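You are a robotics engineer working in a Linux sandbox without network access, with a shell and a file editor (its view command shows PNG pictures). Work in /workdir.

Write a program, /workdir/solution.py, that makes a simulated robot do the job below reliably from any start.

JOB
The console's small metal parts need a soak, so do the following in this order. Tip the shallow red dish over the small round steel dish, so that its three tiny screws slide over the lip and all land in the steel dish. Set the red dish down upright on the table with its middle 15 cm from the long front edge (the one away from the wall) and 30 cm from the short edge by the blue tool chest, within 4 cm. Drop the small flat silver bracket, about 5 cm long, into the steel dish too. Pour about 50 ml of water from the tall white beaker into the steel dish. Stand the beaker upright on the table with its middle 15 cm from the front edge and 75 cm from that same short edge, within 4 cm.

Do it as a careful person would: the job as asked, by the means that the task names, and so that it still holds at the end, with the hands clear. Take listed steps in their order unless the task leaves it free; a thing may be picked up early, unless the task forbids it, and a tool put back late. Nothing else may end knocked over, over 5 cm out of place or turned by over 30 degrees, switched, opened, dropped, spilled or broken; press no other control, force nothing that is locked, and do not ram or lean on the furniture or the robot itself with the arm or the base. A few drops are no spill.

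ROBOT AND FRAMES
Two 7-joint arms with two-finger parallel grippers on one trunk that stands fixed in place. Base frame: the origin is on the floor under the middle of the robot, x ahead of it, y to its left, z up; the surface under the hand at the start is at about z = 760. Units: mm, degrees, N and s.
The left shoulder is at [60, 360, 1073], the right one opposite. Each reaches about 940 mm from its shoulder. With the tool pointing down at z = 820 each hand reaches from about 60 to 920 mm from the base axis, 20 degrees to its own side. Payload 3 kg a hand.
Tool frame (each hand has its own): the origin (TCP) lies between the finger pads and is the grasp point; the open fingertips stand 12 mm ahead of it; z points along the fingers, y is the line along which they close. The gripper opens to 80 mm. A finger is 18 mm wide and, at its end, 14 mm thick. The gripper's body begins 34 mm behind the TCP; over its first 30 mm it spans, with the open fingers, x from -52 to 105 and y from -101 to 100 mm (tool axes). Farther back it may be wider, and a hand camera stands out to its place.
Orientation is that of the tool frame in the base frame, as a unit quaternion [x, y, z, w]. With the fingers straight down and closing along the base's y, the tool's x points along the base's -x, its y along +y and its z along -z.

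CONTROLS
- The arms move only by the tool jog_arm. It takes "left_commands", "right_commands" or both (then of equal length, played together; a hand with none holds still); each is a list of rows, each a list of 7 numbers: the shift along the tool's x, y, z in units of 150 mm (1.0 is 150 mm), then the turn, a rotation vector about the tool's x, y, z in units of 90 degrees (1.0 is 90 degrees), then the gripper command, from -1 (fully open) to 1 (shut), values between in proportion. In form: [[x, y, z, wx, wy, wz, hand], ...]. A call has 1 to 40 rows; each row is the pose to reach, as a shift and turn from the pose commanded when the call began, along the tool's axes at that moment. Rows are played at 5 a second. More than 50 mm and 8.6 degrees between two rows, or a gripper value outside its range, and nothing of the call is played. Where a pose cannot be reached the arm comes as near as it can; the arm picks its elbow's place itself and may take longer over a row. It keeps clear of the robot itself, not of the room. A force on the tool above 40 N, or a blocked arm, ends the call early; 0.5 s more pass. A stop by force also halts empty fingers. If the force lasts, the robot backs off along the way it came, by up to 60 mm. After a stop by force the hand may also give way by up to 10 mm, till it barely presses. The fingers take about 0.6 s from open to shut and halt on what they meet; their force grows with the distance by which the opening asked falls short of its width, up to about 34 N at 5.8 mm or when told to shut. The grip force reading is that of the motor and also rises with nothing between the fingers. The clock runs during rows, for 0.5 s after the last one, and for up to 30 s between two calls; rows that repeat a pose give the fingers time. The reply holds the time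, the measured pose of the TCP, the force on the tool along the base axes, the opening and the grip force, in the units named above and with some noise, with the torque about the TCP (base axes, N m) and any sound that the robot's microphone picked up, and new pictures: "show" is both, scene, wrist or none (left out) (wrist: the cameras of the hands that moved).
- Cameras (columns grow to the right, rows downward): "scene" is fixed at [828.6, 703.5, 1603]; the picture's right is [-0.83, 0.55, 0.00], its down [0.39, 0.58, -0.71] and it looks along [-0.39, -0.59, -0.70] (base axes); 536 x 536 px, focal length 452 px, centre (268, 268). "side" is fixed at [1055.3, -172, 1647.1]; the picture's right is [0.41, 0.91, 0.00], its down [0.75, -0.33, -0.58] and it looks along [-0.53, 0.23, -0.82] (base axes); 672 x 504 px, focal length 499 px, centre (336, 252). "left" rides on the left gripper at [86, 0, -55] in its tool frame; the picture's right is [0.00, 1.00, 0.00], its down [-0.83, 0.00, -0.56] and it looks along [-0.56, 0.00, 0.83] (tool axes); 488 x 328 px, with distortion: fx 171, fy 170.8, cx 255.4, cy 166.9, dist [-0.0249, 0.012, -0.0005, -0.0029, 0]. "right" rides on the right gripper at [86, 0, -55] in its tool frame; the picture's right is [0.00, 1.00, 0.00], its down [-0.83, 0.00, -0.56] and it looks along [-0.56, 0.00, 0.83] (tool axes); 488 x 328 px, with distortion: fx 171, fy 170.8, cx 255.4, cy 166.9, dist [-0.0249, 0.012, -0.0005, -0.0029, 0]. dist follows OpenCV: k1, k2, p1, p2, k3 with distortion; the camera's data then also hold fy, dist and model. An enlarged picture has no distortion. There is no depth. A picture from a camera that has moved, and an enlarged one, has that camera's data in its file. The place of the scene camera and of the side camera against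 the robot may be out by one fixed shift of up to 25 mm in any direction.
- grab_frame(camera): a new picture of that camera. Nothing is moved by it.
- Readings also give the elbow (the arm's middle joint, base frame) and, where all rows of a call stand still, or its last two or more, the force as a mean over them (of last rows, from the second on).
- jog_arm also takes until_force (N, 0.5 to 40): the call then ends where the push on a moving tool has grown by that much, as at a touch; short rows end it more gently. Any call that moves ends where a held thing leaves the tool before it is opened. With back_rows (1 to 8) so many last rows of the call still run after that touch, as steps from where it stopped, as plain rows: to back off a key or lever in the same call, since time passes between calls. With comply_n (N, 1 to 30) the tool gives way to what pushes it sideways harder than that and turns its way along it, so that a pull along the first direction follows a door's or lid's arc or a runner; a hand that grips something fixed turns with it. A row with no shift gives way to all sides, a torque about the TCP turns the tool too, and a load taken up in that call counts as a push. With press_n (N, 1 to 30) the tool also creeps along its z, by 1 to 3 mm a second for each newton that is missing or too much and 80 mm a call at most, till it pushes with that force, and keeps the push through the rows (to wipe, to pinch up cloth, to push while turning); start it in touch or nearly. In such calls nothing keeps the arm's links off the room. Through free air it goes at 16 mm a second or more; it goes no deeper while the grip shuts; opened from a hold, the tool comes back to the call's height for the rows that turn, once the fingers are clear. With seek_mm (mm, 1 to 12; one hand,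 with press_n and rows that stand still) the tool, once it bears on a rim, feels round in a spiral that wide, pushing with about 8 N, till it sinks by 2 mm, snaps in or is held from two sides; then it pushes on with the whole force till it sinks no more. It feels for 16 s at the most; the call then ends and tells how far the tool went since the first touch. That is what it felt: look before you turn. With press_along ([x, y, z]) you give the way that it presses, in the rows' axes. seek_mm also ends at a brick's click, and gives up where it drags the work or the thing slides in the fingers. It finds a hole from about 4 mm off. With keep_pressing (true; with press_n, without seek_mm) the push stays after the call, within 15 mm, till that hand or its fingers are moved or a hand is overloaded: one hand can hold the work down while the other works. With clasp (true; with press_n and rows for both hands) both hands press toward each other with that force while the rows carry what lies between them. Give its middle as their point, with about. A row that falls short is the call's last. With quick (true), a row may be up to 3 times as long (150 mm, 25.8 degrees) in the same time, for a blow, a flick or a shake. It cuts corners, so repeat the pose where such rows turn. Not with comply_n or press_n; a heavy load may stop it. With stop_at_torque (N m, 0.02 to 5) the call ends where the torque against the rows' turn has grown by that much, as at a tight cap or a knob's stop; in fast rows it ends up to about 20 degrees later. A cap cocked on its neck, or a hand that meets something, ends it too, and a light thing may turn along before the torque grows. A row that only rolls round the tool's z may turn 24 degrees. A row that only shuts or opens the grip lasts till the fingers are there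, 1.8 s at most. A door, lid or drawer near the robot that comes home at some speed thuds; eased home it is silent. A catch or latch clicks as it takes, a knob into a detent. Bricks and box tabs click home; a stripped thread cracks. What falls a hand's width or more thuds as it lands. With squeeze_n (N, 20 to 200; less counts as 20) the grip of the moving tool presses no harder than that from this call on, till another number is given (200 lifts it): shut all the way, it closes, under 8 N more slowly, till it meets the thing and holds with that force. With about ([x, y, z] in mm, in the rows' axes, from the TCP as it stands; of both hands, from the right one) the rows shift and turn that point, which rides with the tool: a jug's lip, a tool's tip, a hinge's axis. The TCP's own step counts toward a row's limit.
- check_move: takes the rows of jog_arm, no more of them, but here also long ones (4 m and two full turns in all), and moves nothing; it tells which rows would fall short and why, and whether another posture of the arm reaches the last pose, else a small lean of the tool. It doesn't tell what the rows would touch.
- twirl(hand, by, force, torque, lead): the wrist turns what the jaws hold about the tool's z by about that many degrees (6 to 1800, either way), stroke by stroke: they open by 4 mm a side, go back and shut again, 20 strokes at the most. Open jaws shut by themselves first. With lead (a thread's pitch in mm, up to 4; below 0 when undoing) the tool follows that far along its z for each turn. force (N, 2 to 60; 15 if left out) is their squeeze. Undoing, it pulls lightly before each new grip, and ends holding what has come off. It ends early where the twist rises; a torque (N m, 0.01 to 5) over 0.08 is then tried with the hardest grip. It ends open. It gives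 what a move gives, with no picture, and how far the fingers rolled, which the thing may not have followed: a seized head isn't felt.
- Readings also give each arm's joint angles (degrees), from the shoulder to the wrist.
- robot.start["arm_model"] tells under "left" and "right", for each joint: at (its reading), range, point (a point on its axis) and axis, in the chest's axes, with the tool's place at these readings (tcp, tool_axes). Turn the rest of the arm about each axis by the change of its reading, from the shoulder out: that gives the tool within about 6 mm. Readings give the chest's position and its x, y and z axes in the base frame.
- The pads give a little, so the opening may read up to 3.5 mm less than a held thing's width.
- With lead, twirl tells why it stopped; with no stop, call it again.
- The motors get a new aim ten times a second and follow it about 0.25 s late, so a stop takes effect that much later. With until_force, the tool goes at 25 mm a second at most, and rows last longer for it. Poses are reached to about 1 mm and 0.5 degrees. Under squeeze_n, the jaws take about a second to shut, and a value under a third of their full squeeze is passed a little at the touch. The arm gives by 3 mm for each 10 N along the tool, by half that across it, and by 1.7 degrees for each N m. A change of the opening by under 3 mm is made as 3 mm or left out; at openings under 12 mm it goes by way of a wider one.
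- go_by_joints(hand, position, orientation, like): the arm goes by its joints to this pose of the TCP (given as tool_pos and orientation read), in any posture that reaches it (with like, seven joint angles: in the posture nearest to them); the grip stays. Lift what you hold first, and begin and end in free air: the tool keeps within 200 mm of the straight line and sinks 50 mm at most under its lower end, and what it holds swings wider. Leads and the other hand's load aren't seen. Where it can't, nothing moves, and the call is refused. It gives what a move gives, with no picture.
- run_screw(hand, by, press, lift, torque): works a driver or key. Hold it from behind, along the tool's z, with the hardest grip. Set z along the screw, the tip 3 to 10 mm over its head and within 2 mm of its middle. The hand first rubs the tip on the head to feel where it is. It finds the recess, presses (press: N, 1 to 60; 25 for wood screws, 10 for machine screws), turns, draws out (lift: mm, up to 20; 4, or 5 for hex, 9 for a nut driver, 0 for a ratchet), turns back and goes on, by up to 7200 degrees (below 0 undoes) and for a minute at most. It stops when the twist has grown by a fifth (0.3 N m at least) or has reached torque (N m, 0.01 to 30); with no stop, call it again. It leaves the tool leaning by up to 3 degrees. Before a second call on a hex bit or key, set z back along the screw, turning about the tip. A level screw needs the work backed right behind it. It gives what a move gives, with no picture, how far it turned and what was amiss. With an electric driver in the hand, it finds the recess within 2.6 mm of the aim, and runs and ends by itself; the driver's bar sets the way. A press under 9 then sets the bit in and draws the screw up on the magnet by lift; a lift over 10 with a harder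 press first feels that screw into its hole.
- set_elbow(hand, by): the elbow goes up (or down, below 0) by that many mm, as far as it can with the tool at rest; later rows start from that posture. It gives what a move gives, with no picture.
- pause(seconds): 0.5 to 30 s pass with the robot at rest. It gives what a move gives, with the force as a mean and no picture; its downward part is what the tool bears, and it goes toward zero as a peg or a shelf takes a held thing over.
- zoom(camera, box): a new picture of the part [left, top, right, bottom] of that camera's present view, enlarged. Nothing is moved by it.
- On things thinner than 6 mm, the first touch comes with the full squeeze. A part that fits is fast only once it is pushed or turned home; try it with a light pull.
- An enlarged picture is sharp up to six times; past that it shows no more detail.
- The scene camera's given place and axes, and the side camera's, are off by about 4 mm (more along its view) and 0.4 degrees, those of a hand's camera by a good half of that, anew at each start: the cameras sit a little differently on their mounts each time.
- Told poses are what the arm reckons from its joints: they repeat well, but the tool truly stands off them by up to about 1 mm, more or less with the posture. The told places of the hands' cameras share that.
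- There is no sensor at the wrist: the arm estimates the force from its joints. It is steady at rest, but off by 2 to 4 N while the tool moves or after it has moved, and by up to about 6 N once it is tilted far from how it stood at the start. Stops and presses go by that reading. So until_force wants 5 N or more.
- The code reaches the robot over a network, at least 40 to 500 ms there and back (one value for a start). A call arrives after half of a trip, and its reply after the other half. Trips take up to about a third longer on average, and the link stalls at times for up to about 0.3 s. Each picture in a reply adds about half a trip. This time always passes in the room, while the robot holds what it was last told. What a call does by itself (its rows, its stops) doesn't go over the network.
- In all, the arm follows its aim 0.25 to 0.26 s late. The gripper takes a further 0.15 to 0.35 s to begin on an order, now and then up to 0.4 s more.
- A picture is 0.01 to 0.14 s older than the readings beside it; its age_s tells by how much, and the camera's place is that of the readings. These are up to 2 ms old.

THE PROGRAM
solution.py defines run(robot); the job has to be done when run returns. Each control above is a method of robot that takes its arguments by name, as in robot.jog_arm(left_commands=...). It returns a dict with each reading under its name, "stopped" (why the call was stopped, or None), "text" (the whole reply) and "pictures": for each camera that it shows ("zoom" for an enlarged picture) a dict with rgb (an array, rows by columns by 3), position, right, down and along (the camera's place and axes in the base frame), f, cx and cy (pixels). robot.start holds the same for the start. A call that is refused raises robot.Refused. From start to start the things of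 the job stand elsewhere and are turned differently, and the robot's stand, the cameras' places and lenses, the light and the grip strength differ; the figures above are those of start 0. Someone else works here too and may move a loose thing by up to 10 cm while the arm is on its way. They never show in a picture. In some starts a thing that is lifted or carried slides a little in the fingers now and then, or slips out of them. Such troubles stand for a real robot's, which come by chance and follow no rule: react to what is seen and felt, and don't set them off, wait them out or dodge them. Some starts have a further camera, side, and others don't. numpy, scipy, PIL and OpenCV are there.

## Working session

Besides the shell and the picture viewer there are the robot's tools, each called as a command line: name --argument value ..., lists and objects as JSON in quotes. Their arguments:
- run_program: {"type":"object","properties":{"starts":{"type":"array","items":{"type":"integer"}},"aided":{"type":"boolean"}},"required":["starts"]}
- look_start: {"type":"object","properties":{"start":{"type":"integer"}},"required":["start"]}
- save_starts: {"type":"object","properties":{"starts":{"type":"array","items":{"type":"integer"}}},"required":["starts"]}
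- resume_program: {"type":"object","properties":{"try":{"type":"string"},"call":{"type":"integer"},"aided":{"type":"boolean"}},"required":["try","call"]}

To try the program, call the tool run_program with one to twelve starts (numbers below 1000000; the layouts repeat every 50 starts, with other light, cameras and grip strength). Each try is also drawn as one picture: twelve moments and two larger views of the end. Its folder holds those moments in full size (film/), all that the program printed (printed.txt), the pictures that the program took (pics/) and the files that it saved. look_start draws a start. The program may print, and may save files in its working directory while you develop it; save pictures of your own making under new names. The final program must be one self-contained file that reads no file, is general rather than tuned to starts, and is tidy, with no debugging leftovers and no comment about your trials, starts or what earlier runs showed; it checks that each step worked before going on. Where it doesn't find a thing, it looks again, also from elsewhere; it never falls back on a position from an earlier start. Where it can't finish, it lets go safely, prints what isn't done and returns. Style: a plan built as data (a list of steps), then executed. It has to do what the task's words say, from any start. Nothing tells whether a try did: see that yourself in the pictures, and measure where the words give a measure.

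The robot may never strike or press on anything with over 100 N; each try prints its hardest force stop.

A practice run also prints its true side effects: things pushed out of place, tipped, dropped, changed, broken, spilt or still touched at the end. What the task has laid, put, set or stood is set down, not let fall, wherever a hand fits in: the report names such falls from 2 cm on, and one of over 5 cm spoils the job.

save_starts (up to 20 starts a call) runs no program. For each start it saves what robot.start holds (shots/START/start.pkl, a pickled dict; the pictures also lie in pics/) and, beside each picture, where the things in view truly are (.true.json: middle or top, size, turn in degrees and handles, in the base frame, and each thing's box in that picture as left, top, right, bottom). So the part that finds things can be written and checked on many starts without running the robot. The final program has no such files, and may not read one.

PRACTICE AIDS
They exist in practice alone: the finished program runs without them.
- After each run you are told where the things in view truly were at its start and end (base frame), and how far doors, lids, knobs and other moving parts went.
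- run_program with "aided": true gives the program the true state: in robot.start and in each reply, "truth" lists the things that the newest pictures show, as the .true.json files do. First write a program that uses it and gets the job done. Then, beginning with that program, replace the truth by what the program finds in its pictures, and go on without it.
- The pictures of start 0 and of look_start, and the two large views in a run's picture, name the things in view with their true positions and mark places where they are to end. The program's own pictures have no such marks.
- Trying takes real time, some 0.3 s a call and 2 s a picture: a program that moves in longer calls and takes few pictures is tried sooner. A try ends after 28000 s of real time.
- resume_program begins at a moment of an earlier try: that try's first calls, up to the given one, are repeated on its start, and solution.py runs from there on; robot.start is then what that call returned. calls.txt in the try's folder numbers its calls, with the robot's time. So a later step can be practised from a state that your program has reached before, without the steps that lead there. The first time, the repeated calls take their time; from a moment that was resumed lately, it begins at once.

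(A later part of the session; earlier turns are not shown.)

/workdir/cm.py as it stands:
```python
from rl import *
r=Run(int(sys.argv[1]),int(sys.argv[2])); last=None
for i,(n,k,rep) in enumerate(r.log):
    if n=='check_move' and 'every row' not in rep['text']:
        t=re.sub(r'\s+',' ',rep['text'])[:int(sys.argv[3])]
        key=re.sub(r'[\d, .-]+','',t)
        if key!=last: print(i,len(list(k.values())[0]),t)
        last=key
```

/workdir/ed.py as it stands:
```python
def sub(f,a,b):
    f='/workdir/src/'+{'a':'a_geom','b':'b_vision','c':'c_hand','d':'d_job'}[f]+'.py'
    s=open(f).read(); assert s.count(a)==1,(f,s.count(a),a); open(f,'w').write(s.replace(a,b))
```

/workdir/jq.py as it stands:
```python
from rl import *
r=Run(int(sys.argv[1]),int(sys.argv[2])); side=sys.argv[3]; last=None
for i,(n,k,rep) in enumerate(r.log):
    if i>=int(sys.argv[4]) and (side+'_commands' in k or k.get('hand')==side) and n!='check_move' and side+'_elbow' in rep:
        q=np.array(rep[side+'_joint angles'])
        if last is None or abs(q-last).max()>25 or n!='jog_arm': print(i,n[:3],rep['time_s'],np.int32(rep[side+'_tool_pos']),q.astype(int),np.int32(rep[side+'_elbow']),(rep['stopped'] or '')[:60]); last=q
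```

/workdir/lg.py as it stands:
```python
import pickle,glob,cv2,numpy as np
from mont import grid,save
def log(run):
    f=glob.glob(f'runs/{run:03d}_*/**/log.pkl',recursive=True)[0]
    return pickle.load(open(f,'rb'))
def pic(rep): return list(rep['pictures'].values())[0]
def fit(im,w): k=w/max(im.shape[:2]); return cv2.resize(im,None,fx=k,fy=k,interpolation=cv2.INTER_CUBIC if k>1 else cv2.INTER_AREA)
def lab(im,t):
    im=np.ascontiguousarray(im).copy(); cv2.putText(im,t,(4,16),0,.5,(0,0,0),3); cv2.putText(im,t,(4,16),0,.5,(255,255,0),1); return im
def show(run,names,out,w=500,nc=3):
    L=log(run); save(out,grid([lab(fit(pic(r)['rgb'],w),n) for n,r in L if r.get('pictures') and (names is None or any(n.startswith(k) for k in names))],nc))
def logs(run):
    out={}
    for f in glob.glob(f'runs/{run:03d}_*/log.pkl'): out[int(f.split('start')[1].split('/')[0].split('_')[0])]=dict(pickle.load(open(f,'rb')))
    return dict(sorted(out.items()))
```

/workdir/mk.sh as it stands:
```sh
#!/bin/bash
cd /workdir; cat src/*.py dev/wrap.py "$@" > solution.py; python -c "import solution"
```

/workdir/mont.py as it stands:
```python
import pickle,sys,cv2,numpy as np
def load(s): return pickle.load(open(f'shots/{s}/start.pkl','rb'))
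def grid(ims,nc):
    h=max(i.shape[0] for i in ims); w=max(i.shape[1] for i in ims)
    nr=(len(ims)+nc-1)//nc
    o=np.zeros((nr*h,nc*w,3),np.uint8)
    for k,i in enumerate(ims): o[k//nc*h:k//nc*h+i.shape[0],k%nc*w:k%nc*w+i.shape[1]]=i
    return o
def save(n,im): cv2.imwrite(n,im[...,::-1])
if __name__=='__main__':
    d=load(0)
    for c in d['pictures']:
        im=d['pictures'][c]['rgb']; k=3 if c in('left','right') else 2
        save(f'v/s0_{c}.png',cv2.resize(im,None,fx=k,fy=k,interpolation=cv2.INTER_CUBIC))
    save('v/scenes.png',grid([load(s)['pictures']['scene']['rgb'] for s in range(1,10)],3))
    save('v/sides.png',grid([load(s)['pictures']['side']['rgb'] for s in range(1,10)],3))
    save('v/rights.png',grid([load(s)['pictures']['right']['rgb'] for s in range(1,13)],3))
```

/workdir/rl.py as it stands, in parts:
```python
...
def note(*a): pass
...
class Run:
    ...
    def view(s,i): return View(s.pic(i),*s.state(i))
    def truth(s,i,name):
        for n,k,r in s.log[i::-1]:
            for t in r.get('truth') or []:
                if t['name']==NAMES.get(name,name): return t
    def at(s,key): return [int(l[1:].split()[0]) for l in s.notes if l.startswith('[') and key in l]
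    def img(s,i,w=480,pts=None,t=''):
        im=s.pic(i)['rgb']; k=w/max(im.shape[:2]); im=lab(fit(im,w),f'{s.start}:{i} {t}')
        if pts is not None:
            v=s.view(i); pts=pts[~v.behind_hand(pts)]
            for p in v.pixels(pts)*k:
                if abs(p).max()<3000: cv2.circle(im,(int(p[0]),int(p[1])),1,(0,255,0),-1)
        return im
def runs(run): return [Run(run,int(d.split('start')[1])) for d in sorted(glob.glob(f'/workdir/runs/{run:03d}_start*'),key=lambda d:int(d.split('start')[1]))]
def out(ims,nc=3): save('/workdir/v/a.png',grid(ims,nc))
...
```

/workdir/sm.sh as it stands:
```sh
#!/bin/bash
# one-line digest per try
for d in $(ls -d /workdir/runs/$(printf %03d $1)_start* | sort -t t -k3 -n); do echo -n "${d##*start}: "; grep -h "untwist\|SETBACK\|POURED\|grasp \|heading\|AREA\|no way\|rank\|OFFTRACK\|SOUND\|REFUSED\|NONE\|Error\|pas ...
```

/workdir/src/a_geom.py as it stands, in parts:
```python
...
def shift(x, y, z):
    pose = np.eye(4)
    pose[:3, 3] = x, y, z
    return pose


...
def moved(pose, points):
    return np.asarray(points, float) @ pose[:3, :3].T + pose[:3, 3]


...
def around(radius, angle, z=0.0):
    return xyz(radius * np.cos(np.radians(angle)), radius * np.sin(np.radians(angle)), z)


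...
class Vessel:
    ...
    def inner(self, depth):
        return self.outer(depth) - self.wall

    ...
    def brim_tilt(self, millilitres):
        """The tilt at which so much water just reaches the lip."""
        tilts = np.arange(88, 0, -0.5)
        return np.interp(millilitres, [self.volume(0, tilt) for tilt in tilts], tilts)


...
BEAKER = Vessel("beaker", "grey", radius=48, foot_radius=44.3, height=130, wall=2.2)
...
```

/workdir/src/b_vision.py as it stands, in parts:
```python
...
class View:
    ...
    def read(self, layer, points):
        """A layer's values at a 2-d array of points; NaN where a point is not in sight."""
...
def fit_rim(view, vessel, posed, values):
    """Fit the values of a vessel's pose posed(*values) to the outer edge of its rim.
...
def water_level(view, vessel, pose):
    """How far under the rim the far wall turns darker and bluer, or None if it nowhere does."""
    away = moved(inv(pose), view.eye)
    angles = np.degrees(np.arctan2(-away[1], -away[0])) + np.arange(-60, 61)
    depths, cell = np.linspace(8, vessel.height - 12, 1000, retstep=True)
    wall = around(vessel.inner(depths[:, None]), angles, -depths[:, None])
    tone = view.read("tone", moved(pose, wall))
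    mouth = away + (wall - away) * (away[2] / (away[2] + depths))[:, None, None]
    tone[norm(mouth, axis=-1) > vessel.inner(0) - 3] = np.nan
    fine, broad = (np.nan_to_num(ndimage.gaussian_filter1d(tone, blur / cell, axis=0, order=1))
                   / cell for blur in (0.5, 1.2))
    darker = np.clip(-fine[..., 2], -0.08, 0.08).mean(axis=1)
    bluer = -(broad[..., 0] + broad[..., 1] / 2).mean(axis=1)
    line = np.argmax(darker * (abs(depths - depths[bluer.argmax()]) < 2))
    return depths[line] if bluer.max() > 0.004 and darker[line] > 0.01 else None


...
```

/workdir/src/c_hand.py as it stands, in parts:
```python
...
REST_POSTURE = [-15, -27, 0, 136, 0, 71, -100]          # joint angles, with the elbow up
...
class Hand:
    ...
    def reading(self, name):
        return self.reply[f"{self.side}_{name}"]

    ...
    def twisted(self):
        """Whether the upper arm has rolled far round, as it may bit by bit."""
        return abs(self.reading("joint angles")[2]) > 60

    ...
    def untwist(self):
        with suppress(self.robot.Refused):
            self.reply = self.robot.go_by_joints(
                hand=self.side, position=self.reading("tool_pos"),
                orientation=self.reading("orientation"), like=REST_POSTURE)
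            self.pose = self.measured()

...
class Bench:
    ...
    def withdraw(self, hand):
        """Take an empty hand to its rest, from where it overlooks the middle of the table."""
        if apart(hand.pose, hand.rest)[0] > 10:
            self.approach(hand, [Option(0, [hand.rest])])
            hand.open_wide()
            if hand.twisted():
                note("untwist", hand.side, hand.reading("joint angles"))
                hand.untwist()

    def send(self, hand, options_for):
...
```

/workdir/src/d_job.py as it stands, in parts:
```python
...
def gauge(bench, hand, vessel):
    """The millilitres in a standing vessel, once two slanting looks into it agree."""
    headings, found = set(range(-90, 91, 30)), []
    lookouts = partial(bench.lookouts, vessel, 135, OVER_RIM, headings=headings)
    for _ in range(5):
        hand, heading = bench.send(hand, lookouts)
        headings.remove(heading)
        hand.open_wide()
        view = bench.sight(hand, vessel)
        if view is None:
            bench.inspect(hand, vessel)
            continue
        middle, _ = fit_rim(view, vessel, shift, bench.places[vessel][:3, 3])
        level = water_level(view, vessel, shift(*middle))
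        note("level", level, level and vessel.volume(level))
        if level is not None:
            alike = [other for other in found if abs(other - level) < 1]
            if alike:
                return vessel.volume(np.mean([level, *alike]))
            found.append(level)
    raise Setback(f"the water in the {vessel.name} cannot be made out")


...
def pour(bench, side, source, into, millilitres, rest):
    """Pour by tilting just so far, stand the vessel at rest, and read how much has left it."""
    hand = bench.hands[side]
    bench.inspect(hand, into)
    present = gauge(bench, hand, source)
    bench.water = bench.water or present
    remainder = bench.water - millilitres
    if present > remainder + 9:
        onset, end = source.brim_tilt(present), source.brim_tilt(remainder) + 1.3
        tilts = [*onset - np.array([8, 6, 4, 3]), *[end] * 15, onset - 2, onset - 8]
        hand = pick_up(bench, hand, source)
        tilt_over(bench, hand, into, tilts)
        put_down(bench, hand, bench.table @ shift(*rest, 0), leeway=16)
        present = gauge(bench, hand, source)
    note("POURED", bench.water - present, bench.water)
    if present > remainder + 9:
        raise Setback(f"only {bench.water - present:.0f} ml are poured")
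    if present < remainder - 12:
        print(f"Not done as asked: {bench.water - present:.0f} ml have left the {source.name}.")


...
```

run_program --starts '[87,56,7,9,10,11]' --aided true

```text
start 87: the program ran to its end; ended at 326 s after 343 calls; force stops 0; side effects: none; picture: runs/020_start87/film.png
truly, at the start (base frame, mm): screw dish middle [690.0, -90.0, 770.0], turned -90.0 degrees; steel rinse dish middle [440.0, 44.0, 778.0], turned 112.0 degrees; work table middle [730.0, 350.0, 383.0], turned -90.0 degrees; drive bracket middle [542.0, 48.0, 765.0], turned 156.0 degrees; water beaker middle [269.0, 350.0, 825.0], turned -109.0 degrees; alcohol bottle cap middle [524.0, 272.0, 924.0], turned -89.0 degrees; soldering station power key middle [640.0, -172.0, 846.0], slid to -0.0 (shut 0.0, open 2.0); flux bottle nozzle cap middle [530.0, 334.0, 857.0], turned -90.0 degrees; temperature dial middle [682.0, -224.0, 853.0], turned to -120.0 degrees (shut -120.0, open 120.0); isopropyl alcohol bottle middle [524.0, 272.0, 844.0], turned -89.0 degrees; yellow jumper wire middle [718.0, 377.0, 835.0]; red jumper wire middle [722.0, 366.0, 829.0]; black jumper wire middle [724.0, 373.0, 830.0]; green jumper wire middle [716.0, 363.0, 822.0]; brown jumper wire middle [728.0, 377.0, 828.0]; blue jumper wire middle [729.0, 370.0, 825.0]
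truly, at the end (base frame, mm): screw dish middle [366.0, -220.0, 770.0], turned -95.0 degrees; steel rinse dish middle [440.0, 44.0, 778.0], turned 112.0 degrees; work table middle [730.0, 350.0, 383.0], turned -90.0 degrees; drive bracket middle [441.0, 43.0, 769.0], turned 150.0 degrees; water beaker middle [368.0, 234.0, 825.0], turned -80.0 degrees; alcohol bottle cap middle [524.0, 272.0, 924.0], turned -89.0 degrees; flux bottle nozzle cap middle [530.0, 334.0, 857.0], turned -90.0 degrees; flux bottle middle [530.0, 334.0, 803.0], turned -90.0 degrees; isopropyl alcohol bottle middle [524.0, 272.0, 844.0], turned -89.0 degrees; brass wool middle [620.0, -410.0, 782.0], slid to -0.0 (shut 0.0, open 12.0); resistor bundle middle [607.0, 443.0, 765.0], turned -88.0 degrees; brass wool tip cleaner middle [620.0, -410.0, 774.0], turned -90.0 degrees; resistor box lid middle [669.0, 435.0, 791.0], turned to -0.0 degrees (shut 0.0, open 105.0); programmer board middle [711.0, 455.0, 814.0], turned 82.0 degrees; yellow jumper wire middle [718.0, 377.0, 835.0]; antistatic foam block middle [696.0, 448.0, 799.0], turned -19.0 degrees
truly, parts that move: soldering station power key slides from 0 (shut) to 2 (open) mm: -0 at the start, -0 to -0 on the way, -0 at the end; temperature dial turns from -120 (shut) to 120 (open) degrees: -120 at the start, -120 to -120 on the way, -120 at the end; cooling fan rotor turns from 0 (shut) to 360 (open) degrees: -0 at the start, -0 to -0 on the way, -0 at the end; brass wool slides from 0 (shut) to 12 (open) mm: -0 at the start, -0 to -0 on the way, -0 at the end; near box latch turns from 0 (shut) to 90 (open) degrees: -0 at the start, -0 to -0 on the way, -0 at the end; resistor box lid turns from 0 (shut) to 105 (open) degrees: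 -0 at the start, -0 to -0 on the way, -0 at the end; fume extractor key slides from 0 (shut) to 2 (open) mm: -0 at the start, -0 to -0 on the way, -0 at the end
Could not pour 50 ml into the steel dish yet: the right hand finds no clear way within its reach

start 56: the program ran to its end; ended at 273 s after 230 calls; force stops 0; side effects: none; picture: runs/020_start56/film.png
truly, at the start (base frame, mm): screw dish middle [740.0, -140.0, 770.0], turned -90.0 degrees; steel rinse dish middle [402.0, 22.0, 778.0], turned -73.0 degrees; work table middle [780.0, 300.0, 383.0], turned -90.0 degrees; drive bracket middle [660.0, -1.0, 765.0], turned 3.0 degrees; water beaker middle [477.0, 453.0, 825.0], turned 105.0 degrees; alcohol bottle cap middle [574.0, 222.0, 924.0], turned -89.0 degrees; soldering station power key middle [690.0, -222.0, 846.0], slid to -0.0 (shut 0.0, open 2.0); temperature dial middle [732.0, -274.0, 853.0], turned to -120.0 degrees (shut -120.0, open 120.0); soldering station middle [720.0, -250.0, 802.0], turned -90.0 degrees; flux bottle nozzle cap middle [580.0, 284.0, 857.0], turned -90.0 degrees; soldering iron lead middle [580.0, -256.0, 769.0]; soldering iron middle [707.0, -365.0, 800.0], turned 0.0 degrees; isopropyl alcohol bottle middle [574.0, 222.0, 844.0], turned -89.0 degrees; practice board middle [655.0, -95.0, 770.0], turned -90.0 degrees; soldering iron stand middle [700.0, -365.0, 783.0], turned -90.0 degrees; flux bottle middle [580.0, 284.0, 803.0], turned -90.0 degrees
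truly, at the end (base frame, mm): screw dish middle [419.0, -267.0, 770.0], turned -63.0 degrees; steel rinse dish middle [402.0, 22.0, 778.0], turned -73.0 degrees; work table middle [780.0, 300.0, 383.0], turned -90.0 degrees; drive bracket middle [402.0, 23.0, 769.0], turned 0.0 degrees; water beaker middle [420.0, 185.0, 825.0], turned 74.0 degrees; alcohol bottle cap middle [574.0, 222.0, 924.0], turned -89.0 degrees; flux bottle nozzle cap middle [580.0, 284.0, 857.0], turned -90.0 degrees; flux bottle middle [580.0, 284.0, 803.0], turned -90.0 degrees; brass wool middle [670.0, -460.0, 782.0], slid to -0.0 (shut 0.0, open 12.0); isopropyl alcohol bottle middle [574.0, 222.0, 844.0], turned -89.0 degrees; near box latch middle [674.0, 441.0, 778.0], turned to -0.0 degrees (shut 0.0, open 90.0); brass wool tip cleaner middle [670.0, -460.0, 774.0], turned -90.0 degrees; soldering iron middle [707.0, -365.0, 800.0], turned 0.0 degrees; resistor bundle middle [657.0, 393.0, 765.0], turned -88.0 degrees
truly, parts that move: soldering station power key slides from 0 (shut) to 2 (open) mm: -0 at the start, -0 to -0 on the way, -0 at the end; temperature dial turns from -120 (shut) to 120 (open) degrees: -120 at the start, -120 to -120 on the way, -120 at the end; cooling fan rotor turns from 0 (shut) to 360 (open) degrees: -0 at the start, -0 to -0 on the way, -0 at the end; brass wool slides from 0 (shut) to 12 (open) mm: -0 at the start, -0 to -0 on the way, -0 at the end; near box latch turns from 0 (shut) to 90 (open) degrees: -0 at the start, -0 to -0 on the way, -0 at the end; resistor box lid turns from 0 (shut) to 105 (open) degrees: -0 at the start, -0 to -0 on the way, -0 at the end; far box latch turns from 0 (shut) to 90 (open) degrees: -0 at the start,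 -0 to -0 on the way, -0 at the end; fume extractor key slides from 0 (shut) to 2 (open) mm: -0 at the start, -0 to -0 on the way, -0 at the end

start 7: the program ran to its end; ended at 269 s after 230 calls; force stops 0; side effects: none; picture: runs/020_start7/film.png
truly, at the start (base frame, mm): screw dish middle [740.0, -90.0, 770.0], turned -90.0 degrees; steel rinse dish middle [445.0, 53.0, 778.0], turned -121.0 degrees; work table middle [780.0, 350.0, 383.0], turned -90.0 degrees; drive bracket middle [586.0, 31.0, 765.0], turned -89.0 degrees; water beaker middle [449.0, 514.0, 825.0], turned 143.0 degrees; alcohol bottle cap middle [574.0, 272.0, 924.0], turned -89.0 degrees; soldering station power key middle [690.0, -172.0, 846.0], slid to -0.0 (shut 0.0, open 2.0); temperature dial middle [732.0, -224.0, 853.0], turned to -120.0 degrees (shut -120.0, open 120.0); flux bottle nozzle cap middle [580.0, 334.0, 857.0], turned -90.0 degrees; soldering iron lead middle [580.0, -206.0, 769.0]; practice board middle [655.0, -45.0, 770.0], turned -90.0 degrees; isopropyl alcohol bottle middle [574.0, 272.0, 844.0], turned -89.0 degrees; soldering station middle [720.0, -200.0, 802.0], turned -90.0 degrees; flux bottle middle [580.0, 334.0, 803.0], turned -90.0 degrees; soldering iron middle [707.0, -315.0, 800.0], turned 0.0 degrees; console front cover middle [630.0, 251.0, 785.0], turned -90.0 degrees
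truly, at the end (base frame, mm): screw dish middle [420.0, -222.0, 770.0], turned -92.0 degrees; steel rinse dish middle [445.0, 53.0, 778.0], turned -121.0 degrees; work table middle [780.0, 350.0, 383.0], turned -90.0 degrees; drive bracket middle [437.0, 62.0, 769.0], turned -141.0 degrees; water beaker middle [422.0, 230.0, 825.0], turned 126.0 degrees; alcohol bottle cap middle [574.0, 272.0, 924.0], turned -89.0 degrees; flux bottle nozzle cap middle [580.0, 334.0, 857.0], turned -90.0 degrees; flux bottle middle [580.0, 334.0, 803.0], turned -90.0 degrees; isopropyl alcohol bottle middle [574.0, 272.0, 844.0], turned -89.0 degrees; brass wool middle [670.0, -410.0, 782.0], slid to -0.0 (shut 0.0, open 12.0); resistor bundle middle [657.0, 443.0, 765.0], turned -88.0 degrees; brass wool tip cleaner middle [670.0, -410.0, 774.0], turned -90.0 degrees; resistor box lid middle [719.0, 435.0, 791.0], turned to -0.0 degrees (shut 0.0, open 105.0); programmer board middle [761.0, 455.0, 814.0], turned 82.0 degrees; soldering iron middle [707.0, -315.0, 800.0], turned 0.0 degrees
truly, parts that move: soldering station power key slides from 0 (shut) to 2 (open) mm: -0 at the start, -0 to -0 on the way, -0 at the end; temperature dial turns from -120 (shut) to 120 (open) degrees: -120 at the start, -120 to -120 on the way, -120 at the end; cooling fan rotor turns from 0 (shut) to 360 (open) degrees: -0 at the start, -0 to -0 on the way, -0 at the end; brass wool slides from 0 (shut) to 12 (open) mm: -0 at the start, -0 to -0 on the way, -0 at the end; resistor box lid turns from 0 (shut) to 105 (open) degrees: -0 at the start, -0 to -0 on the way, -0 at the end; fume extractor key slides from 0 (shut) to 2 (open) mm: -0 at the start, -0 to -0 on the way, -0 at the end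; near box latch turns from 0 (shut) to 90 (open) degrees: -0 at the start, -0 to -0 on the way, -0 at the end

start 9: the program ran to its end; ended at 321 s after 242 calls; force stops 0; side effects: none; picture: runs/020_start9/film.png
truly, at the start (base frame, mm): screw dish middle [740.0, -190.0, 770.0], turned -90.0 degrees; steel rinse dish middle [387.0, -135.0, 778.0], turned -5.0 degrees; work table middle [780.0, 250.0, 383.0], turned -90.0 degrees; drive bracket middle [577.0, -21.0, 765.0], turned -159.0 degrees; water beaker middle [323.0, 273.0, 825.0], turned 168.0 degrees; alcohol bottle cap middle [574.0, 172.0, 924.0], turned -88.0 degrees; soldering station power key middle [690.0, -272.0, 846.0], slid to -0.0 (shut 0.0, open 2.0); temperature dial middle [732.0, -324.0, 853.0], turned to -120.0 degrees (shut -120.0, open 120.0); isopropyl alcohol bottle middle [574.0, 172.0, 844.0], turned -88.0 degrees; flux bottle nozzle cap middle [580.0, 234.0, 857.0], turned -90.0 degrees; soldering iron middle [707.0, -415.0, 800.0], turned 0.0 degrees; soldering iron lead middle [580.0, -306.0, 769.0]; soldering station middle [720.0, -300.0, 802.0], turned -90.0 degrees; console front cover middle [630.0, 151.0, 785.0], turned -90.0 degrees; cooling fan rotor middle [725.0, 113.0, 813.0], turned to -0.0 degrees (shut 0.0, open 360.0); brass wool middle [670.0, -510.0, 782.0], slid to -0.0 (shut 0.0, open 12.0)
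truly, at the end (base frame, mm): screw dish middle [424.0, -323.0, 770.0], turned -122.0 degrees; steel rinse dish middle [387.0, -135.0, 778.0], turned -6.0 degrees; work table middle [780.0, 250.0, 383.0], turned -90.0 degrees; drive bracket middle [397.0, -133.0, 769.0], turned -164.0 degrees; water beaker middle [423.0, 131.0, 825.0], turned 169.0 degrees; alcohol bottle cap middle [574.0, 172.0, 924.0], turned -88.0 degrees; flux bottle nozzle cap middle [580.0, 234.0, 857.0], turned -90.0 degrees; brass wool middle [670.0, -510.0, 782.0], slid to -0.0 (shut 0.0, open 12.0); soldering iron middle [707.0, -415.0, 800.0], turned 0.0 degrees; soldering iron lead middle [580.0, -306.0, 769.0]; brass wool tip cleaner middle [670.0, -510.0, 774.0], turned -90.0 degrees; temperature dial middle [732.0, -324.0, 853.0], turned to -120.0 degrees (shut -120.0, open 120.0); soldering station power key middle [690.0, -272.0, 846.0], slid to -0.0 (shut 0.0, open 2.0); flux bottle middle [580.0, 234.0, 803.0], turned -90.0 degrees; resistor bundle middle [656.0, 343.0, 765.0], turned -88.0 degrees
truly, parts that move: soldering station power key slides from 0 (shut) to 2 (open) mm: -0 at the start, -0 to -0 on the way, -0 at the end; temperature dial turns from -120 (shut) to 120 (open) degrees: -120 at the start, -120 to -120 on the way, -120 at the end; cooling fan rotor turns from 0 (shut) to 360 (open) degrees: -0 at the start, -0 to -0 on the way, -0 at the end; brass wool slides from 0 (shut) to 12 (open) mm: -0 at the start, -0 to -0 on the way, -0 at the end; resistor box lid turns from 0 (shut) to 105 (open) degrees: -0 at the start, -0 to -0 on the way, -0 at the end; fume extractor key slides from 0 (shut) to 2 (open) mm: -0 at the start, -0 to -0 on the way, -0 at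 the end; near box latch turns from 0 (shut) to 90 (open) degrees: -0 at the start, -0 to -0 on the way, -0 at the end

start 10: the program ran to its end; ended at 269 s after 230 calls; force stops 0; side effects: none; picture: runs/020_start10/film.png
truly, at the start (base frame, mm): screw dish middle [790.0, -190.0, 770.0], turned -90.0 degrees; steel rinse dish middle [540.0, -52.0, 778.0], turned -32.0 degrees; work table middle [830.0, 250.0, 383.0], turned -90.0 degrees; drive bracket middle [650.0, -53.0, 765.0], turned -166.0 degrees; water beaker middle [381.0, 134.0, 825.0], turned 112.0 degrees; alcohol bottle cap middle [624.0, 172.0, 924.0], turned -88.0 degrees; flux bottle nozzle cap middle [630.0, 234.0, 857.0], turned -90.0 degrees; isopropyl alcohol bottle middle [624.0, 172.0, 844.0], turned -88.0 degrees; flux bottle middle [630.0, 234.0, 803.0], turned -90.0 degrees; console front cover middle [680.0, 151.0, 785.0], turned -90.0 degrees; soldering station power key middle [740.0, -272.0, 846.0], slid to -0.0 (shut 0.0, open 2.0); temperature dial middle [782.0, -324.0, 853.0], turned to -120.0 degrees (shut -120.0, open 120.0); cooling fan rotor middle [775.0, 113.0, 813.0], turned to -0.0 degrees (shut 0.0, open 360.0); soldering iron lead middle [630.0, -306.0, 769.0]; soldering station middle [770.0, -300.0, 802.0], turned -90.0 degrees; soldering iron middle [757.0, -415.0, 800.0], turned 0.0 degrees
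truly, at the end (base frame, mm): screw dish middle [466.0, -317.0, 770.0], turned -92.0 degrees; steel rinse dish middle [540.0, -52.0, 778.0], turned -32.0 degrees; work table middle [830.0, 250.0, 383.0], turned -90.0 degrees; drive bracket middle [548.0, -42.0, 769.0], turned -178.0 degrees; water beaker middle [464.0, 136.0, 825.0], turned 111.0 degrees; alcohol bottle cap middle [624.0, 172.0, 924.0], turned -88.0 degrees; flux bottle nozzle cap middle [630.0, 234.0, 857.0], turned -90.0 degrees; soldering iron lead middle [630.0, -306.0, 769.0]; brass wool middle [720.0, -510.0, 782.0], slid to -0.0 (shut 0.0, open 12.0)
truly, parts that move: soldering station power key slides from 0 (shut) to 2 (open) mm: -0 at the start, -0 to -0 on the way, -0 at the end; temperature dial turns from -120 (shut) to 120 (open) degrees: -120 at the start, -120 to -120 on the way, -120 at the end; cooling fan rotor turns from 0 (shut) to 360 (open) degrees: -0 at the start, -0 to -0 on the way, -0 at the end; resistor box lid turns from 0 (shut) to 105 (open) degrees: -0 at the start, -0 to -0 on the way, -0 at the end; brass wool slides from 0 (shut) to 12 (open) mm: -0 at the start, -0 to -0 on the way, -0 at the end; fume extractor key slides from 0 (shut) to 2 (open) mm: -0 at the start, -0 to -0 on the way, -0 at the end

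start 11: the program ran to its end; ended at 302 s after 230 calls; force stops 0; side effects: none; picture: runs/020_start11/film.png
truly, at the start (base frame, mm): screw dish middle [740.0, -90.0, 770.0], turned -90.0 degrees; steel rinse dish middle [386.0, -33.0, 778.0], turned 169.0 degrees; work table middle [780.0, 350.0, 383.0], turned -90.0 degrees; drive bracket middle [619.0, 50.0, 765.0], turned 59.0 degrees; water beaker middle [453.0, 351.0, 825.0], turned -109.0 degrees; alcohol bottle cap middle [574.0, 272.0, 924.0], turned -89.0 degrees; soldering station power key middle [690.0, -172.0, 846.0], slid to -0.0 (shut 0.0, open 2.0); isopropyl alcohol bottle middle [574.0, 272.0, 844.0], turned -89.0 degrees; flux bottle nozzle cap middle [580.0, 334.0, 857.0], turned -90.0 degrees; temperature dial middle [732.0, -224.0, 853.0], turned to -120.0 degrees (shut -120.0, open 120.0); soldering iron lead middle [580.0, -206.0, 769.0]; soldering iron middle [707.0, -315.0, 800.0], turned 0.0 degrees; soldering station middle [720.0, -200.0, 802.0], turned -90.0 degrees; console front cover middle [630.0, 251.0, 785.0], turned -90.0 degrees; flux bottle middle [580.0, 334.0, 803.0], turned -90.0 degrees; cooling fan rotor middle [725.0, 213.0, 813.0], turned to -0.0 degrees (shut 0.0, open 360.0)
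truly, at the end (base frame, mm): screw dish middle [417.0, -221.0, 770.0], turned -62.0 degrees; steel rinse dish middle [386.0, -33.0, 778.0], turned 169.0 degrees; work table middle [780.0, 350.0, 383.0], turned -90.0 degrees; drive bracket middle [384.0, -39.0, 769.0], turned 60.0 degrees; water beaker middle [418.0, 230.0, 825.0], turned -139.0 degrees; alcohol bottle cap middle [574.0, 272.0, 924.0], turned -89.0 degrees; flux bottle nozzle cap middle [580.0, 334.0, 857.0], turned -90.0 degrees; flux bottle middle [580.0, 334.0, 803.0], turned -90.0 degrees; isopropyl alcohol bottle middle [574.0, 272.0, 844.0], turned -89.0 degrees; brass wool middle [670.0, -410.0, 782.0], slid to -0.0 (shut 0.0, open 12.0); resistor bundle middle [657.0, 443.0, 765.0], turned -88.0 degrees; brass wool tip cleaner middle [670.0, -410.0, 774.0], turned -90.0 degrees; resistor box lid middle [719.0, 435.0, 791.0], turned to -0.0 degrees (shut 0.0, open 105.0); resistor bundle middle [688.0, 426.0, 765.0], turned -92.0 degrees; programmer board middle [761.0, 455.0, 814.0], turned 82.0 degrees; soldering iron middle [707.0, -315.0, 800.0], turned 0.0 degrees
truly, parts that move: soldering station power key slides from 0 (shut) to 2 (open) mm: -0 at the start, -0 to -0 on the way, -0 at the end; temperature dial turns from -120 (shut) to 120 (open) degrees: -120 at the start, -120 to -120 on the way, -120 at the end; cooling fan rotor turns from 0 (shut) to 360 (open) degrees: -0 at the start, -0 to -0 on the way, -0 at the end; brass wool slides from 0 (shut) to 12 (open) mm: -0 at the start, -0 to -0 on the way, -0 at the end; resistor box lid turns from 0 (shut) to 105 (open) degrees: -0 at the start, -0 to -0 on the way, -0 at the end; fume extractor key slides from 0 (shut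) to 2 (open) mm: -0 at the start, -0 to -0 on the way, -0 at the end
```

```bash
cd /workdir; ./sm.sh 20; python jq.py 20 87 left 170; python cm.py 20 87 220 | cut -c1-230 | sed 's/row [0-9, ]* (/(/' | head -8; grep -h tilted runs/020_start{56,9,11}/notes.txt | grep " 104"
```

```text
7: R292;gR 5 18 [14 -18 0];h-75;R0;A283;A266;gR 15 62 [2 -0 -0];A1115;gL 161 30 [0 -1 0];h-105;.;POURED 52 347;
9: R283;gR 3 18 [0 -18 0];h-75;R0;A289;A271;gR 26 32 [20 -0 -0];A1199;gL 101 30 [-30 -1 12];h-120;.;POURED 55 380;
10: R292;gR 4 18 [15 -18 0];h-75;R0;A246;A245;gR 21 32 [14 -0 0];A1228;gL 121 30 [0 -1 -0];h-90;.;POURED 49 350;
11: R261;gR 4 18 [15 -18 -0];h-60;R0;A232;A242;gR 19 32 [60 -0 -20];A1109;gL 66 30 [0 -1 0];h-120;.;POURED 53 391;
56: R267;gR 4 18 [-0 -18 0];h-60;R0;A254;A253;gR 14 62 [94 0 0];A1146;gL 138 30 [0 -1 0];h-120;.;POURED 57 314;
87: R261;gR 9 18 [15 -18 12];h-75;R0;A234;A230;gR 11 62 [66 -0 20];A1128; no way left 9; no way right 7;SB@252 right hand finds no clear way within its reach;gL 79 30 [-15 -1 25]; rank 3 226 225;h-75;sight left steel 0 0 0 [440 45] err [0 1 -0] tilt 0/0 NONE;POURED 53 326;
170 jog 199.2 [235 371 934] [ 31 -43 -28 173 -27  79  -1] [ -59  481 1352] 
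178 jog 204.3 [235 331 933] [ 43 -64 -62 173 -31  81  59] [ -85  598 1243] 
182 jog 209.6 [ 451  479 1140] [ 79 -83 -53 128 -59 113 -48] [  66  675 1159] 
184 jog 213.3 [250 382 934] [ 60 -63 -54 173 -54  97  -5] [ -12  620 1256] 
224 jog 219.1 [ 449  480 1139] [ 70 -72 -55 130 -53 102 -54] [  27  654 1212] 
254 jog 225.6 [440 -20 945] [ 163  -40 -105  114  -48   79  -10] [ 294  346 1299] 
258 jog 230.5 [ 450  480 1139] [ 75 -79 -54 129 -57 108 -50] [  50  669 1180] 
260 jog 234.9 [229 350 934] [ 44 -53 -51 171 -29  83  31] [ -54  561 1302] 
264 jog 237.4 [236 369 934] [ 39 -46 -37 172 -31  82   2] [ -50  514 1339] 
268 jog 240.6 [235 331 934] [ 43 -64 -62 173 -31  81  59] [ -85  597 1245] 
272 jog 245.8 [ 450  480 1139] [ 79 -83 -53 129 -59 113 -48] [  66  674 1159] 
274 jog 249.8 [250 382 934] [ 59 -63 -53 173 -54  97  -5] [ -14  620 1256] 
282 jog 258.5 [296 391 912] [ 57 -50 -67 163 -45  80  19] [   3  587 1299] 
291 jog 268.3 [438 206 888] [ 118  -37 -100  136  -28   64   41] [ 227  498 1315] 
292 set 269.7 [439 206 889] [ 137  -13 -119  137   -3   58   21] [ 193  385 1370] 
300 jog 275.2 [418 124 910] [ 163  -44 -119  108  -28  105   88] [ 322  363 1268] 
307 jog 280.6 [418 123 910] [152 -75 -97 104 -46 123 108] [ 372  428 1142] 
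310 jog 284.3 [397 201 888] [107 -81 -90 141 -59  85  80] [ 231  635 1119] 
318 jog 296.1 [ 449  481 1139] [ 78 -82 -53 129 -59 112 -49] [  61  674 1162] 
321 jog 301.2 [369 230 970] [ 91 -72 -68 157 -63  82 -19] [ 143  651 1194] 
325 jog 304.7 [ 449  480 1139] [ 78 -82 -53 129 -59 112 -49] [  61  673 1162] 
327 jog 307.9 [367 232 970] [ 86 -65 -65 159 -59  75   7] [ 118  635 1236] 
331 jog 311.4 [ 450  480 1139] [ 78 -82 -53 129 -59 112 -48] [  63  675 1161] 
333 jog 314.8 [ 366  168 1041] [107 -50 -58 142 -47  92 -14] [ 192  544 1308] 
337 jog 318.4 [ 450  480 1139] [ 78 -82 -53 128 -59 112 -49] [  64  675 1161] 
187 10 left hand would fall short: (row 9: the arm would meet the robot's body; short by 25.0 mm and 4.0 degrees; no clear posture reaches the last pose from here; it does with the tool turned by [0.0, 15.0, 0.0] degr
188 8 left hand would fall short: (row 7: joint 4 at its end (1 is at the shoulder); short by 24.0 mm and 7.0 degrees; no clear posture reaches the last pose from here; it does with the tool turned by [0.0, 15.0, 0.0]
189 8 left hand would fall short: (row 4: the arm would meet the robot's body; short by 4.0 mm and 5.0 degrees; no clear posture reaches the last pose from here; it does with the tool turned by [0.0, 15.0, 0.
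191 10 left hand would fall short: (row 8: the arm would meet the robot's body; short by 24.0 mm and 3.0 degrees; no clear posture reaches the last pose from here; it does with the tool turned by [0.0, 14.0, 4.0] d
192 8 left hand would fall short: (row 6: the arm would meet the robot's body; short by 19.0 mm and 5.0 degrees; no clear posture reaches the last pose from here; it does with the tool turned by [0.0, 14.0, 4.0] de
193 8 left hand would fall short: (row 4: the arm would meet the robot's body; short by 3.0 mm and 4.0 degrees; no clear posture reaches the last pose from here; it does with the tool turned by [0.0, 14.0, 4.
195 18 left hand would fall short: (row 17: the arm would meet the robot's body; short by 7.0 mm and 5.0 degrees; another posture of the arm reaches the last pose)
199 18 left hand would fall short: (row 17: joint 4 at its end (1 is at the shoulder); short by 9.0 mm and 7.0 degrees; no clear posture reaches the last pose from here; it does with the tool turned by [-13.0, 8.0, 0
[110 133s] tilted 56 104 [372.5  72.8 871.4] [-1.2, 23.9, 50.5, 135.4, 37.7, 23.9, -18.9]
[110 155s] tilted 56 104 [372.5 -77.9 871.3] [16.7, 2.1, 20.2, 152.3, 70.9, 32.6, -42.0]
[110 147s] tilted 56 104 [356.8  17.7 871.2] [3.5, 12.8, 42.6, 142.7, 55.3, 30.0, -34.4]
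```

```bash
cd /workdir; grep "level\|left beaker" runs/020_start87/notes.txt | sed 's/  */ /g' | cut -c1-90 | head -12; for d in runs/019_* runs/020_*; do echo -n "${d##*start}: "; grep -h "] level" $d/notes.txt | awk '{printf "%s ", $4}'; echo; done; python - <<'E'
from rl import *
r=Run(20,87); out([r.img(i,330) for i in r.at('] level')[:4]],4)
E
```

```text
[172 199s] sight left beaker 0.57 0.96 -0.59 [267.9 350.5] err [-1.1 0.5 0. ] tilt 0/0 
[172 199s] level None None
[176 202s] sight left beaker 0.57 0.90 -0.31 [268.5 349.8] err [-0.5 -0.2 0. ] tilt 0/0 
[176 202s] level None None
[180 204s] sight left beaker 0.56 0.88 -1.05 [269.4 350. ] err [ 0.4 -0. 0. ] tilt 0/0 
[180 204s] level None None
[186 213s] sight left beaker 0.56 0.86 -1.12 [268.2 350.4] err [-0.8 0.4 0. ] tilt 0/0 
[186 213s] level 71.09 328.29
[262 235s] sight left beaker 0.56 0.90 -0.22 [268.6 350. ] err [-0.4 -0. 0. ] tilt 0/0 
[262 235s] level None None
[266 237s] sight left beaker 0.57 0.97 -0.14 [268.2 350.2] err [-0.8 0.2 0. ] tilt 0/0 
[266 237s] level 71.42 326.31
2: 73.41 73.63 82.21 82.21 
3: 62.39 62.61 70.98 70.98 
4: 61.51 61.07 69.00 69.00 
5: 77.04 77.04 76.93 76.71 85.19 84.97 
6: 65.15 64.93 72.63 72.63 
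87: 
10: 67.35 67.35 75.72 75.39 
11: 60.74 60.63 69.77 69.33 
56: 73.52 73.19 82.87 82.98 
7: 67.79 68.01 76.71 76.49 
87: None None None 71.09 None 71.42 None 71.20 80.34 80.12 
9: None None None 62.61 62.39 71.75 71.75 
```

View /workdir/v/a.png

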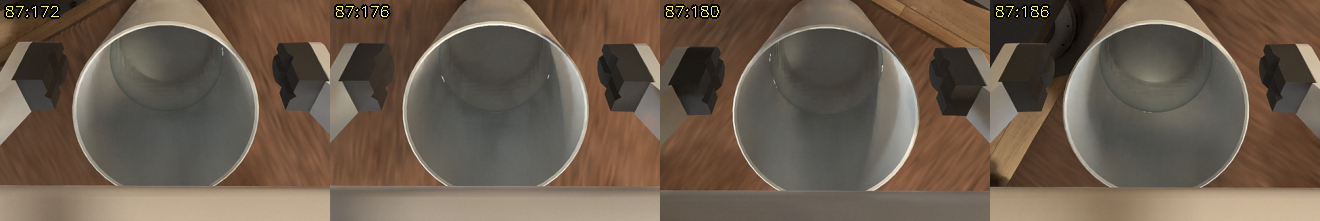

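```bash
cd /workdir; cat > t12.py <<'E'
from rl import *
def prof(view,vessel,pose):
    away = moved(inv(pose), view.eye)
    angles = np.degrees(np.arctan2(-away[1], -away[0])) + np.arange(-60, 61)
    depths, cell = np.linspace(8, vessel.height - 12, 1000, retstep=True)
    wall = around(vessel.inner(depths[:, None]), angles, -depths[:, None])
    tone = view.read("tone", moved(pose, wall))
    mouth = away + (wall - away) * (away[2] / (away[2] + depths))[:, None, None]
    tone[norm(mouth, axis=-1) > vessel.inner(0) - 3] = np.nan
    return depths,cell,tone
D=[]
for r in runs(15)+runs(17)+runs(19)+runs(20):
    L=[l for l in r.notes if '] level' in l]
    for l in L:
        i=int(l[1:].split()[0]); v=r.view(i); t=r.truth(i,BEAKER)
        m,_=fit_rim(v,BEAKER,shift,[*t['centre'][:2],890.]); D.append((r.start,i,l.split()[3],*prof(v,BEAKER,shift(*m))))
pickle.dump(D,open('v/levels.pkl','wb'))
ims=[]
for s,i,lv,depths,cell,tone in D:
    if s in(87,9) and len(ims)<12 or lv=='None':
        fine, broad = (np.nan_to_num(ndimage.gaussian_filter1d(tone, blur / cell, axis=0, order=1)) / cell for blur in (0.5, 1.2))
        darker = np.clip(-fine[..., 2], -0.08, 0.08).mean(axis=1)
        bluer = -(broad[..., 0] + broad[..., 1] / 2).mean(axis=1)
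        line = np.argmax(darker * (abs(depths - depths[bluer.argmax()]) < 2))
        im=np.full((160,330,3),255,np.uint8)
        for y,c in ((darker*1200,(0,0,0)),(bluer*8000,(0,0,255))):
            cv2.polylines(im,[np.int32(np.c_[(depths-8)*3,100-y])],False,c)
        ims.append(lab(im,'%d:%d %s b%.4f@%.0f d%.3f@%.1f'%(s,i,lv[:4],bluer.max(),depths[bluer.argmax()],darker[line],depths[line])))
out(ims[:16],4)
E
python t12.py
```

```text
(no output)
```

View /workdir/v/a.png

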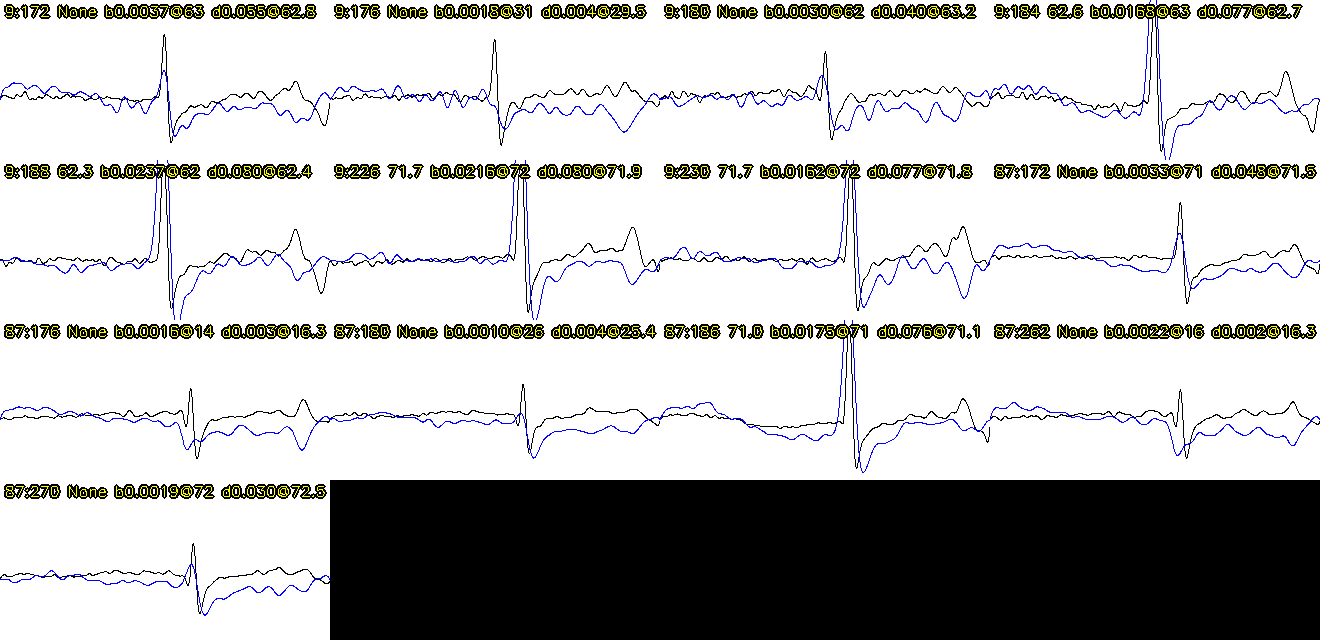

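```bash
cd /workdir; cat > t13.py <<'E'
import pickle,numpy as np
from scipy import ndimage
D=pickle.load(open('v/levels.pkl','rb')); G={}; mins=[]
for s,i,lv,depths,cell,tone in D:
    sig=tone@[2,1,1]
    o=[]
    fine=np.nan_to_num(ndimage.gaussian_filter1d(tone[...,2],0.5/cell,axis=0,order=1))/cell
    darker=np.clip(-fine,-0.08,0.08).mean(axis=1); sc=darker-np.roll(darker,-20); o+=[depths[darker.argmax()],depths[sc.argmax()]]
    for S,blur in ((tone[...,2],0.8),(sig,0.8)):
        c=np.nan_to_num(ndimage.gaussian_filter1d(S,blur/cell,axis=0,order=2,truncate=6))/cell**2
        c=np.tanh(c/0.1).mean(axis=1); k=c.argmax(); o.append(depths[k])
    mins.append((c[k],c[abs(depths-depths[k])>3].max(),s,i))
    G.setdefault((s,i>200),[]).append(o)
np.set_printoptions(precision=1,suppress=True)
for k,v in G.items():
    v=np.array(v)
    if k[0] in (9,87) and not k[1]: print(v.T)
    print(k,len(v),np.median(v,axis=0),np.ptp(v,axis=0))
print(sorted(mins)[:3],max(mins,key=lambda m:m[1]/m[0]))
E
python t13.py | sed 's/np.float64//g'
```

```text
(1, False) 2 [67.8 68.3 69.  69.2] [0.  0.1 0.  0.1]
(1, True) 6 [74.9 75.2 76.2 76.3] [8.6 8.5 8.6 8.6]
(8, False) 4 [76.3 76.3 77.3 77.4] [9.7 9.6 9.6 9.5]
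(26, False) 4 [72.5 72.7 73.7 73.8] [8.1 8.1 8.3 8.3]
(29, False) 4 [64.2 64.5 65.4 65.5] [8.9 8.8 8.9 8.9]
(35, False) 4 [69.3 69.6 70.5 70.5] [0.1 0.1 0.2 0.1]
(35, True) 4 [78.6 78.6 79.6 79.8] [0.7 0.6 0.3 0.4]
(37, False) 6 [75.6 75.8 76.9 76.9] [0.1 0.2 0.1 0.1]
(36, False) 2 [74.6 75.1 75.9 76.1] [0.1 0.1 0.2 0.1]
(36, True) 2 [83.8 83.9 84.9 85. ] [0.1 0.2 0.2 0.2]
(37, True) 2 [83.8 84.1 85.1 85.2] [0.1 0.  0.1 0.1]
(2, False) 2 [73.5 73.9 74.8 74.9] [0.2 0.1 0.1 0.1]
(2, True) 2 [82.2 82.5 83.6 83.6] [0.  0.2 0.1 0. ]
(3, False) 2 [62.5 62.7 63.8 63.9] [0.2 0.2 0.2 0.3]
(3, True) 2 [71.  71.3 72.3 72.4] [0.  0.2 0.  0.1]
(4, False) 2 [61.3 61.6 62.4 62.6] [0.4 0.1 0.1 0.1]
(4, True) 2 [69.  69.3 70.3 70.4] [0.  0.2 0.1 0.2]
(5, False) 2 [77.  77.3 78.1 78.3] [0.  0.1 0.  0. ]
(5, True) 4 [80.9 81.2 82.3 82.4] [8.5 8.3 8.4 8.4]
(6, True) 4 [68.9 69.1 70.1 70.2] [7.7 7.8 7.8 7.8]
(7, False) 2 [67.9 68.2 69.2 69.3] [0.2 0.1 0.  0. ]
(7, True) 2 [76.6 77.  78.  78.1] [0.2 0.2 0.2 0.2]
[[62.8 62.9 63.2 62.7 62.4]
 [62.8 62.8 63.2 62.8 62.7]
 [63.8 63.9 64.2 63.8 63.7]
 [63.9 63.9 64.2 63.9 63.8]]
(9, False) 5 [62.8 62.8 63.8 63.9] [0.8 0.4 0.4 0.3]
(9, True) 2 [71.8 71.8 72.7 72.8] [0.1 0.1 0.  0.1]
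(10, False) 2 [67.3 67.9 68.8 68.9] [0.  0.2 0.1 0.1]
(10, True) 2 [75.6 75.8 77.  77. ] [0.3 0.2 0.3 0.4]
(11, False) 2 [60.7 61.2 62.  62.1] [0.1 0.  0.1 0.1]
(11, True) 2 [69.6 69.8 70.7 70.8] [0.4 0.2 0.  0. ]
(56, False) 2 [73.4 73.5 74.4 74.5] [0.3 0.  0.  0. ]
(56, True) 2 [82.9 83.2 84.2 84.3] [0.1 0.1 0.  0. ]
[[71.5 71.6 72.4 71.1]
 [71.5 71.6 72.4 71.2]
 [72.5 72.6 73.4 72.2]
 [72.6 72.6 73.4 72.3]]
(87, False) 4 [71.6 71.6 72.6 72.6] [1.3 1.2 1.2 1.1]
(87, True) 6 [72. 72. 73. 73.] [9.1 9.  8.9 8.9]
[((0.25993607431796667), (0.08937377133301831), 87, 262), ((0.2720902466543002), (0.09893333768260051), 87, 176), ((0.3210034122773789), (0.032044733961975234), 87, 180)] ((0.2720902466543002), (0.09893333768260051), 87, 176)
```

```bash
cd /workdir; python - <<'E'
from ed import *
sub('b','''    """How far under the rim the far wall turns darker and bluer, or None if it nowhere does."""''','''    """How far under the rim the water's dark, bluish line begins on the far wall, or None."""''')
sub('b','''    fine, broad = (np.nan_to_num(ndimage.gaussian_filter1d(tone, blur / cell, axis=0, order=1))
                   / cell for blur in (0.5, 1.2))
    darker = np.clip(-fine[..., 2], -0.08, 0.08).mean(axis=1)
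    bluer = -(broad[..., 0] + broad[..., 1] / 2).mean(axis=1)
    line = np.argmax(darker * (abs(depths - depths[bluer.argmax()]) < 2))
    return depths[line] if bluer.max() > 0.004 and darker[line] > 0.01 else None
''','''    dip = ndimage.gaussian_filter1d(tone @ (2, 1, 1), 0.8 / cell, axis=0, order=2, truncate=6)
    line = np.tanh(10 * np.nan_to_num(dip) / cell ** 2).mean(axis=1)
    return depths[line.argmax()] - 1.3 if line.max() > 0.15 else None
''')
sub('d','abs(other - level) < 1]','abs(other - level) < 0.6]')
sub('d','brim_tilt(remainder) + 1.3','brim_tilt(remainder) + 1.2')
sub('c','''            if hand.twisted():
                note("untwist", hand.side, hand.reading("joint angles"))
                hand.untwist()
''','''            if abs(np.subtract(hand.reading("joint angles"), REST_POSTURE)).max() > 40:
                note("untwist", hand.side, hand.reading("joint angles"))
                hand.untwist()
''')
E
./mk.sh
```

```text
(no output)
```

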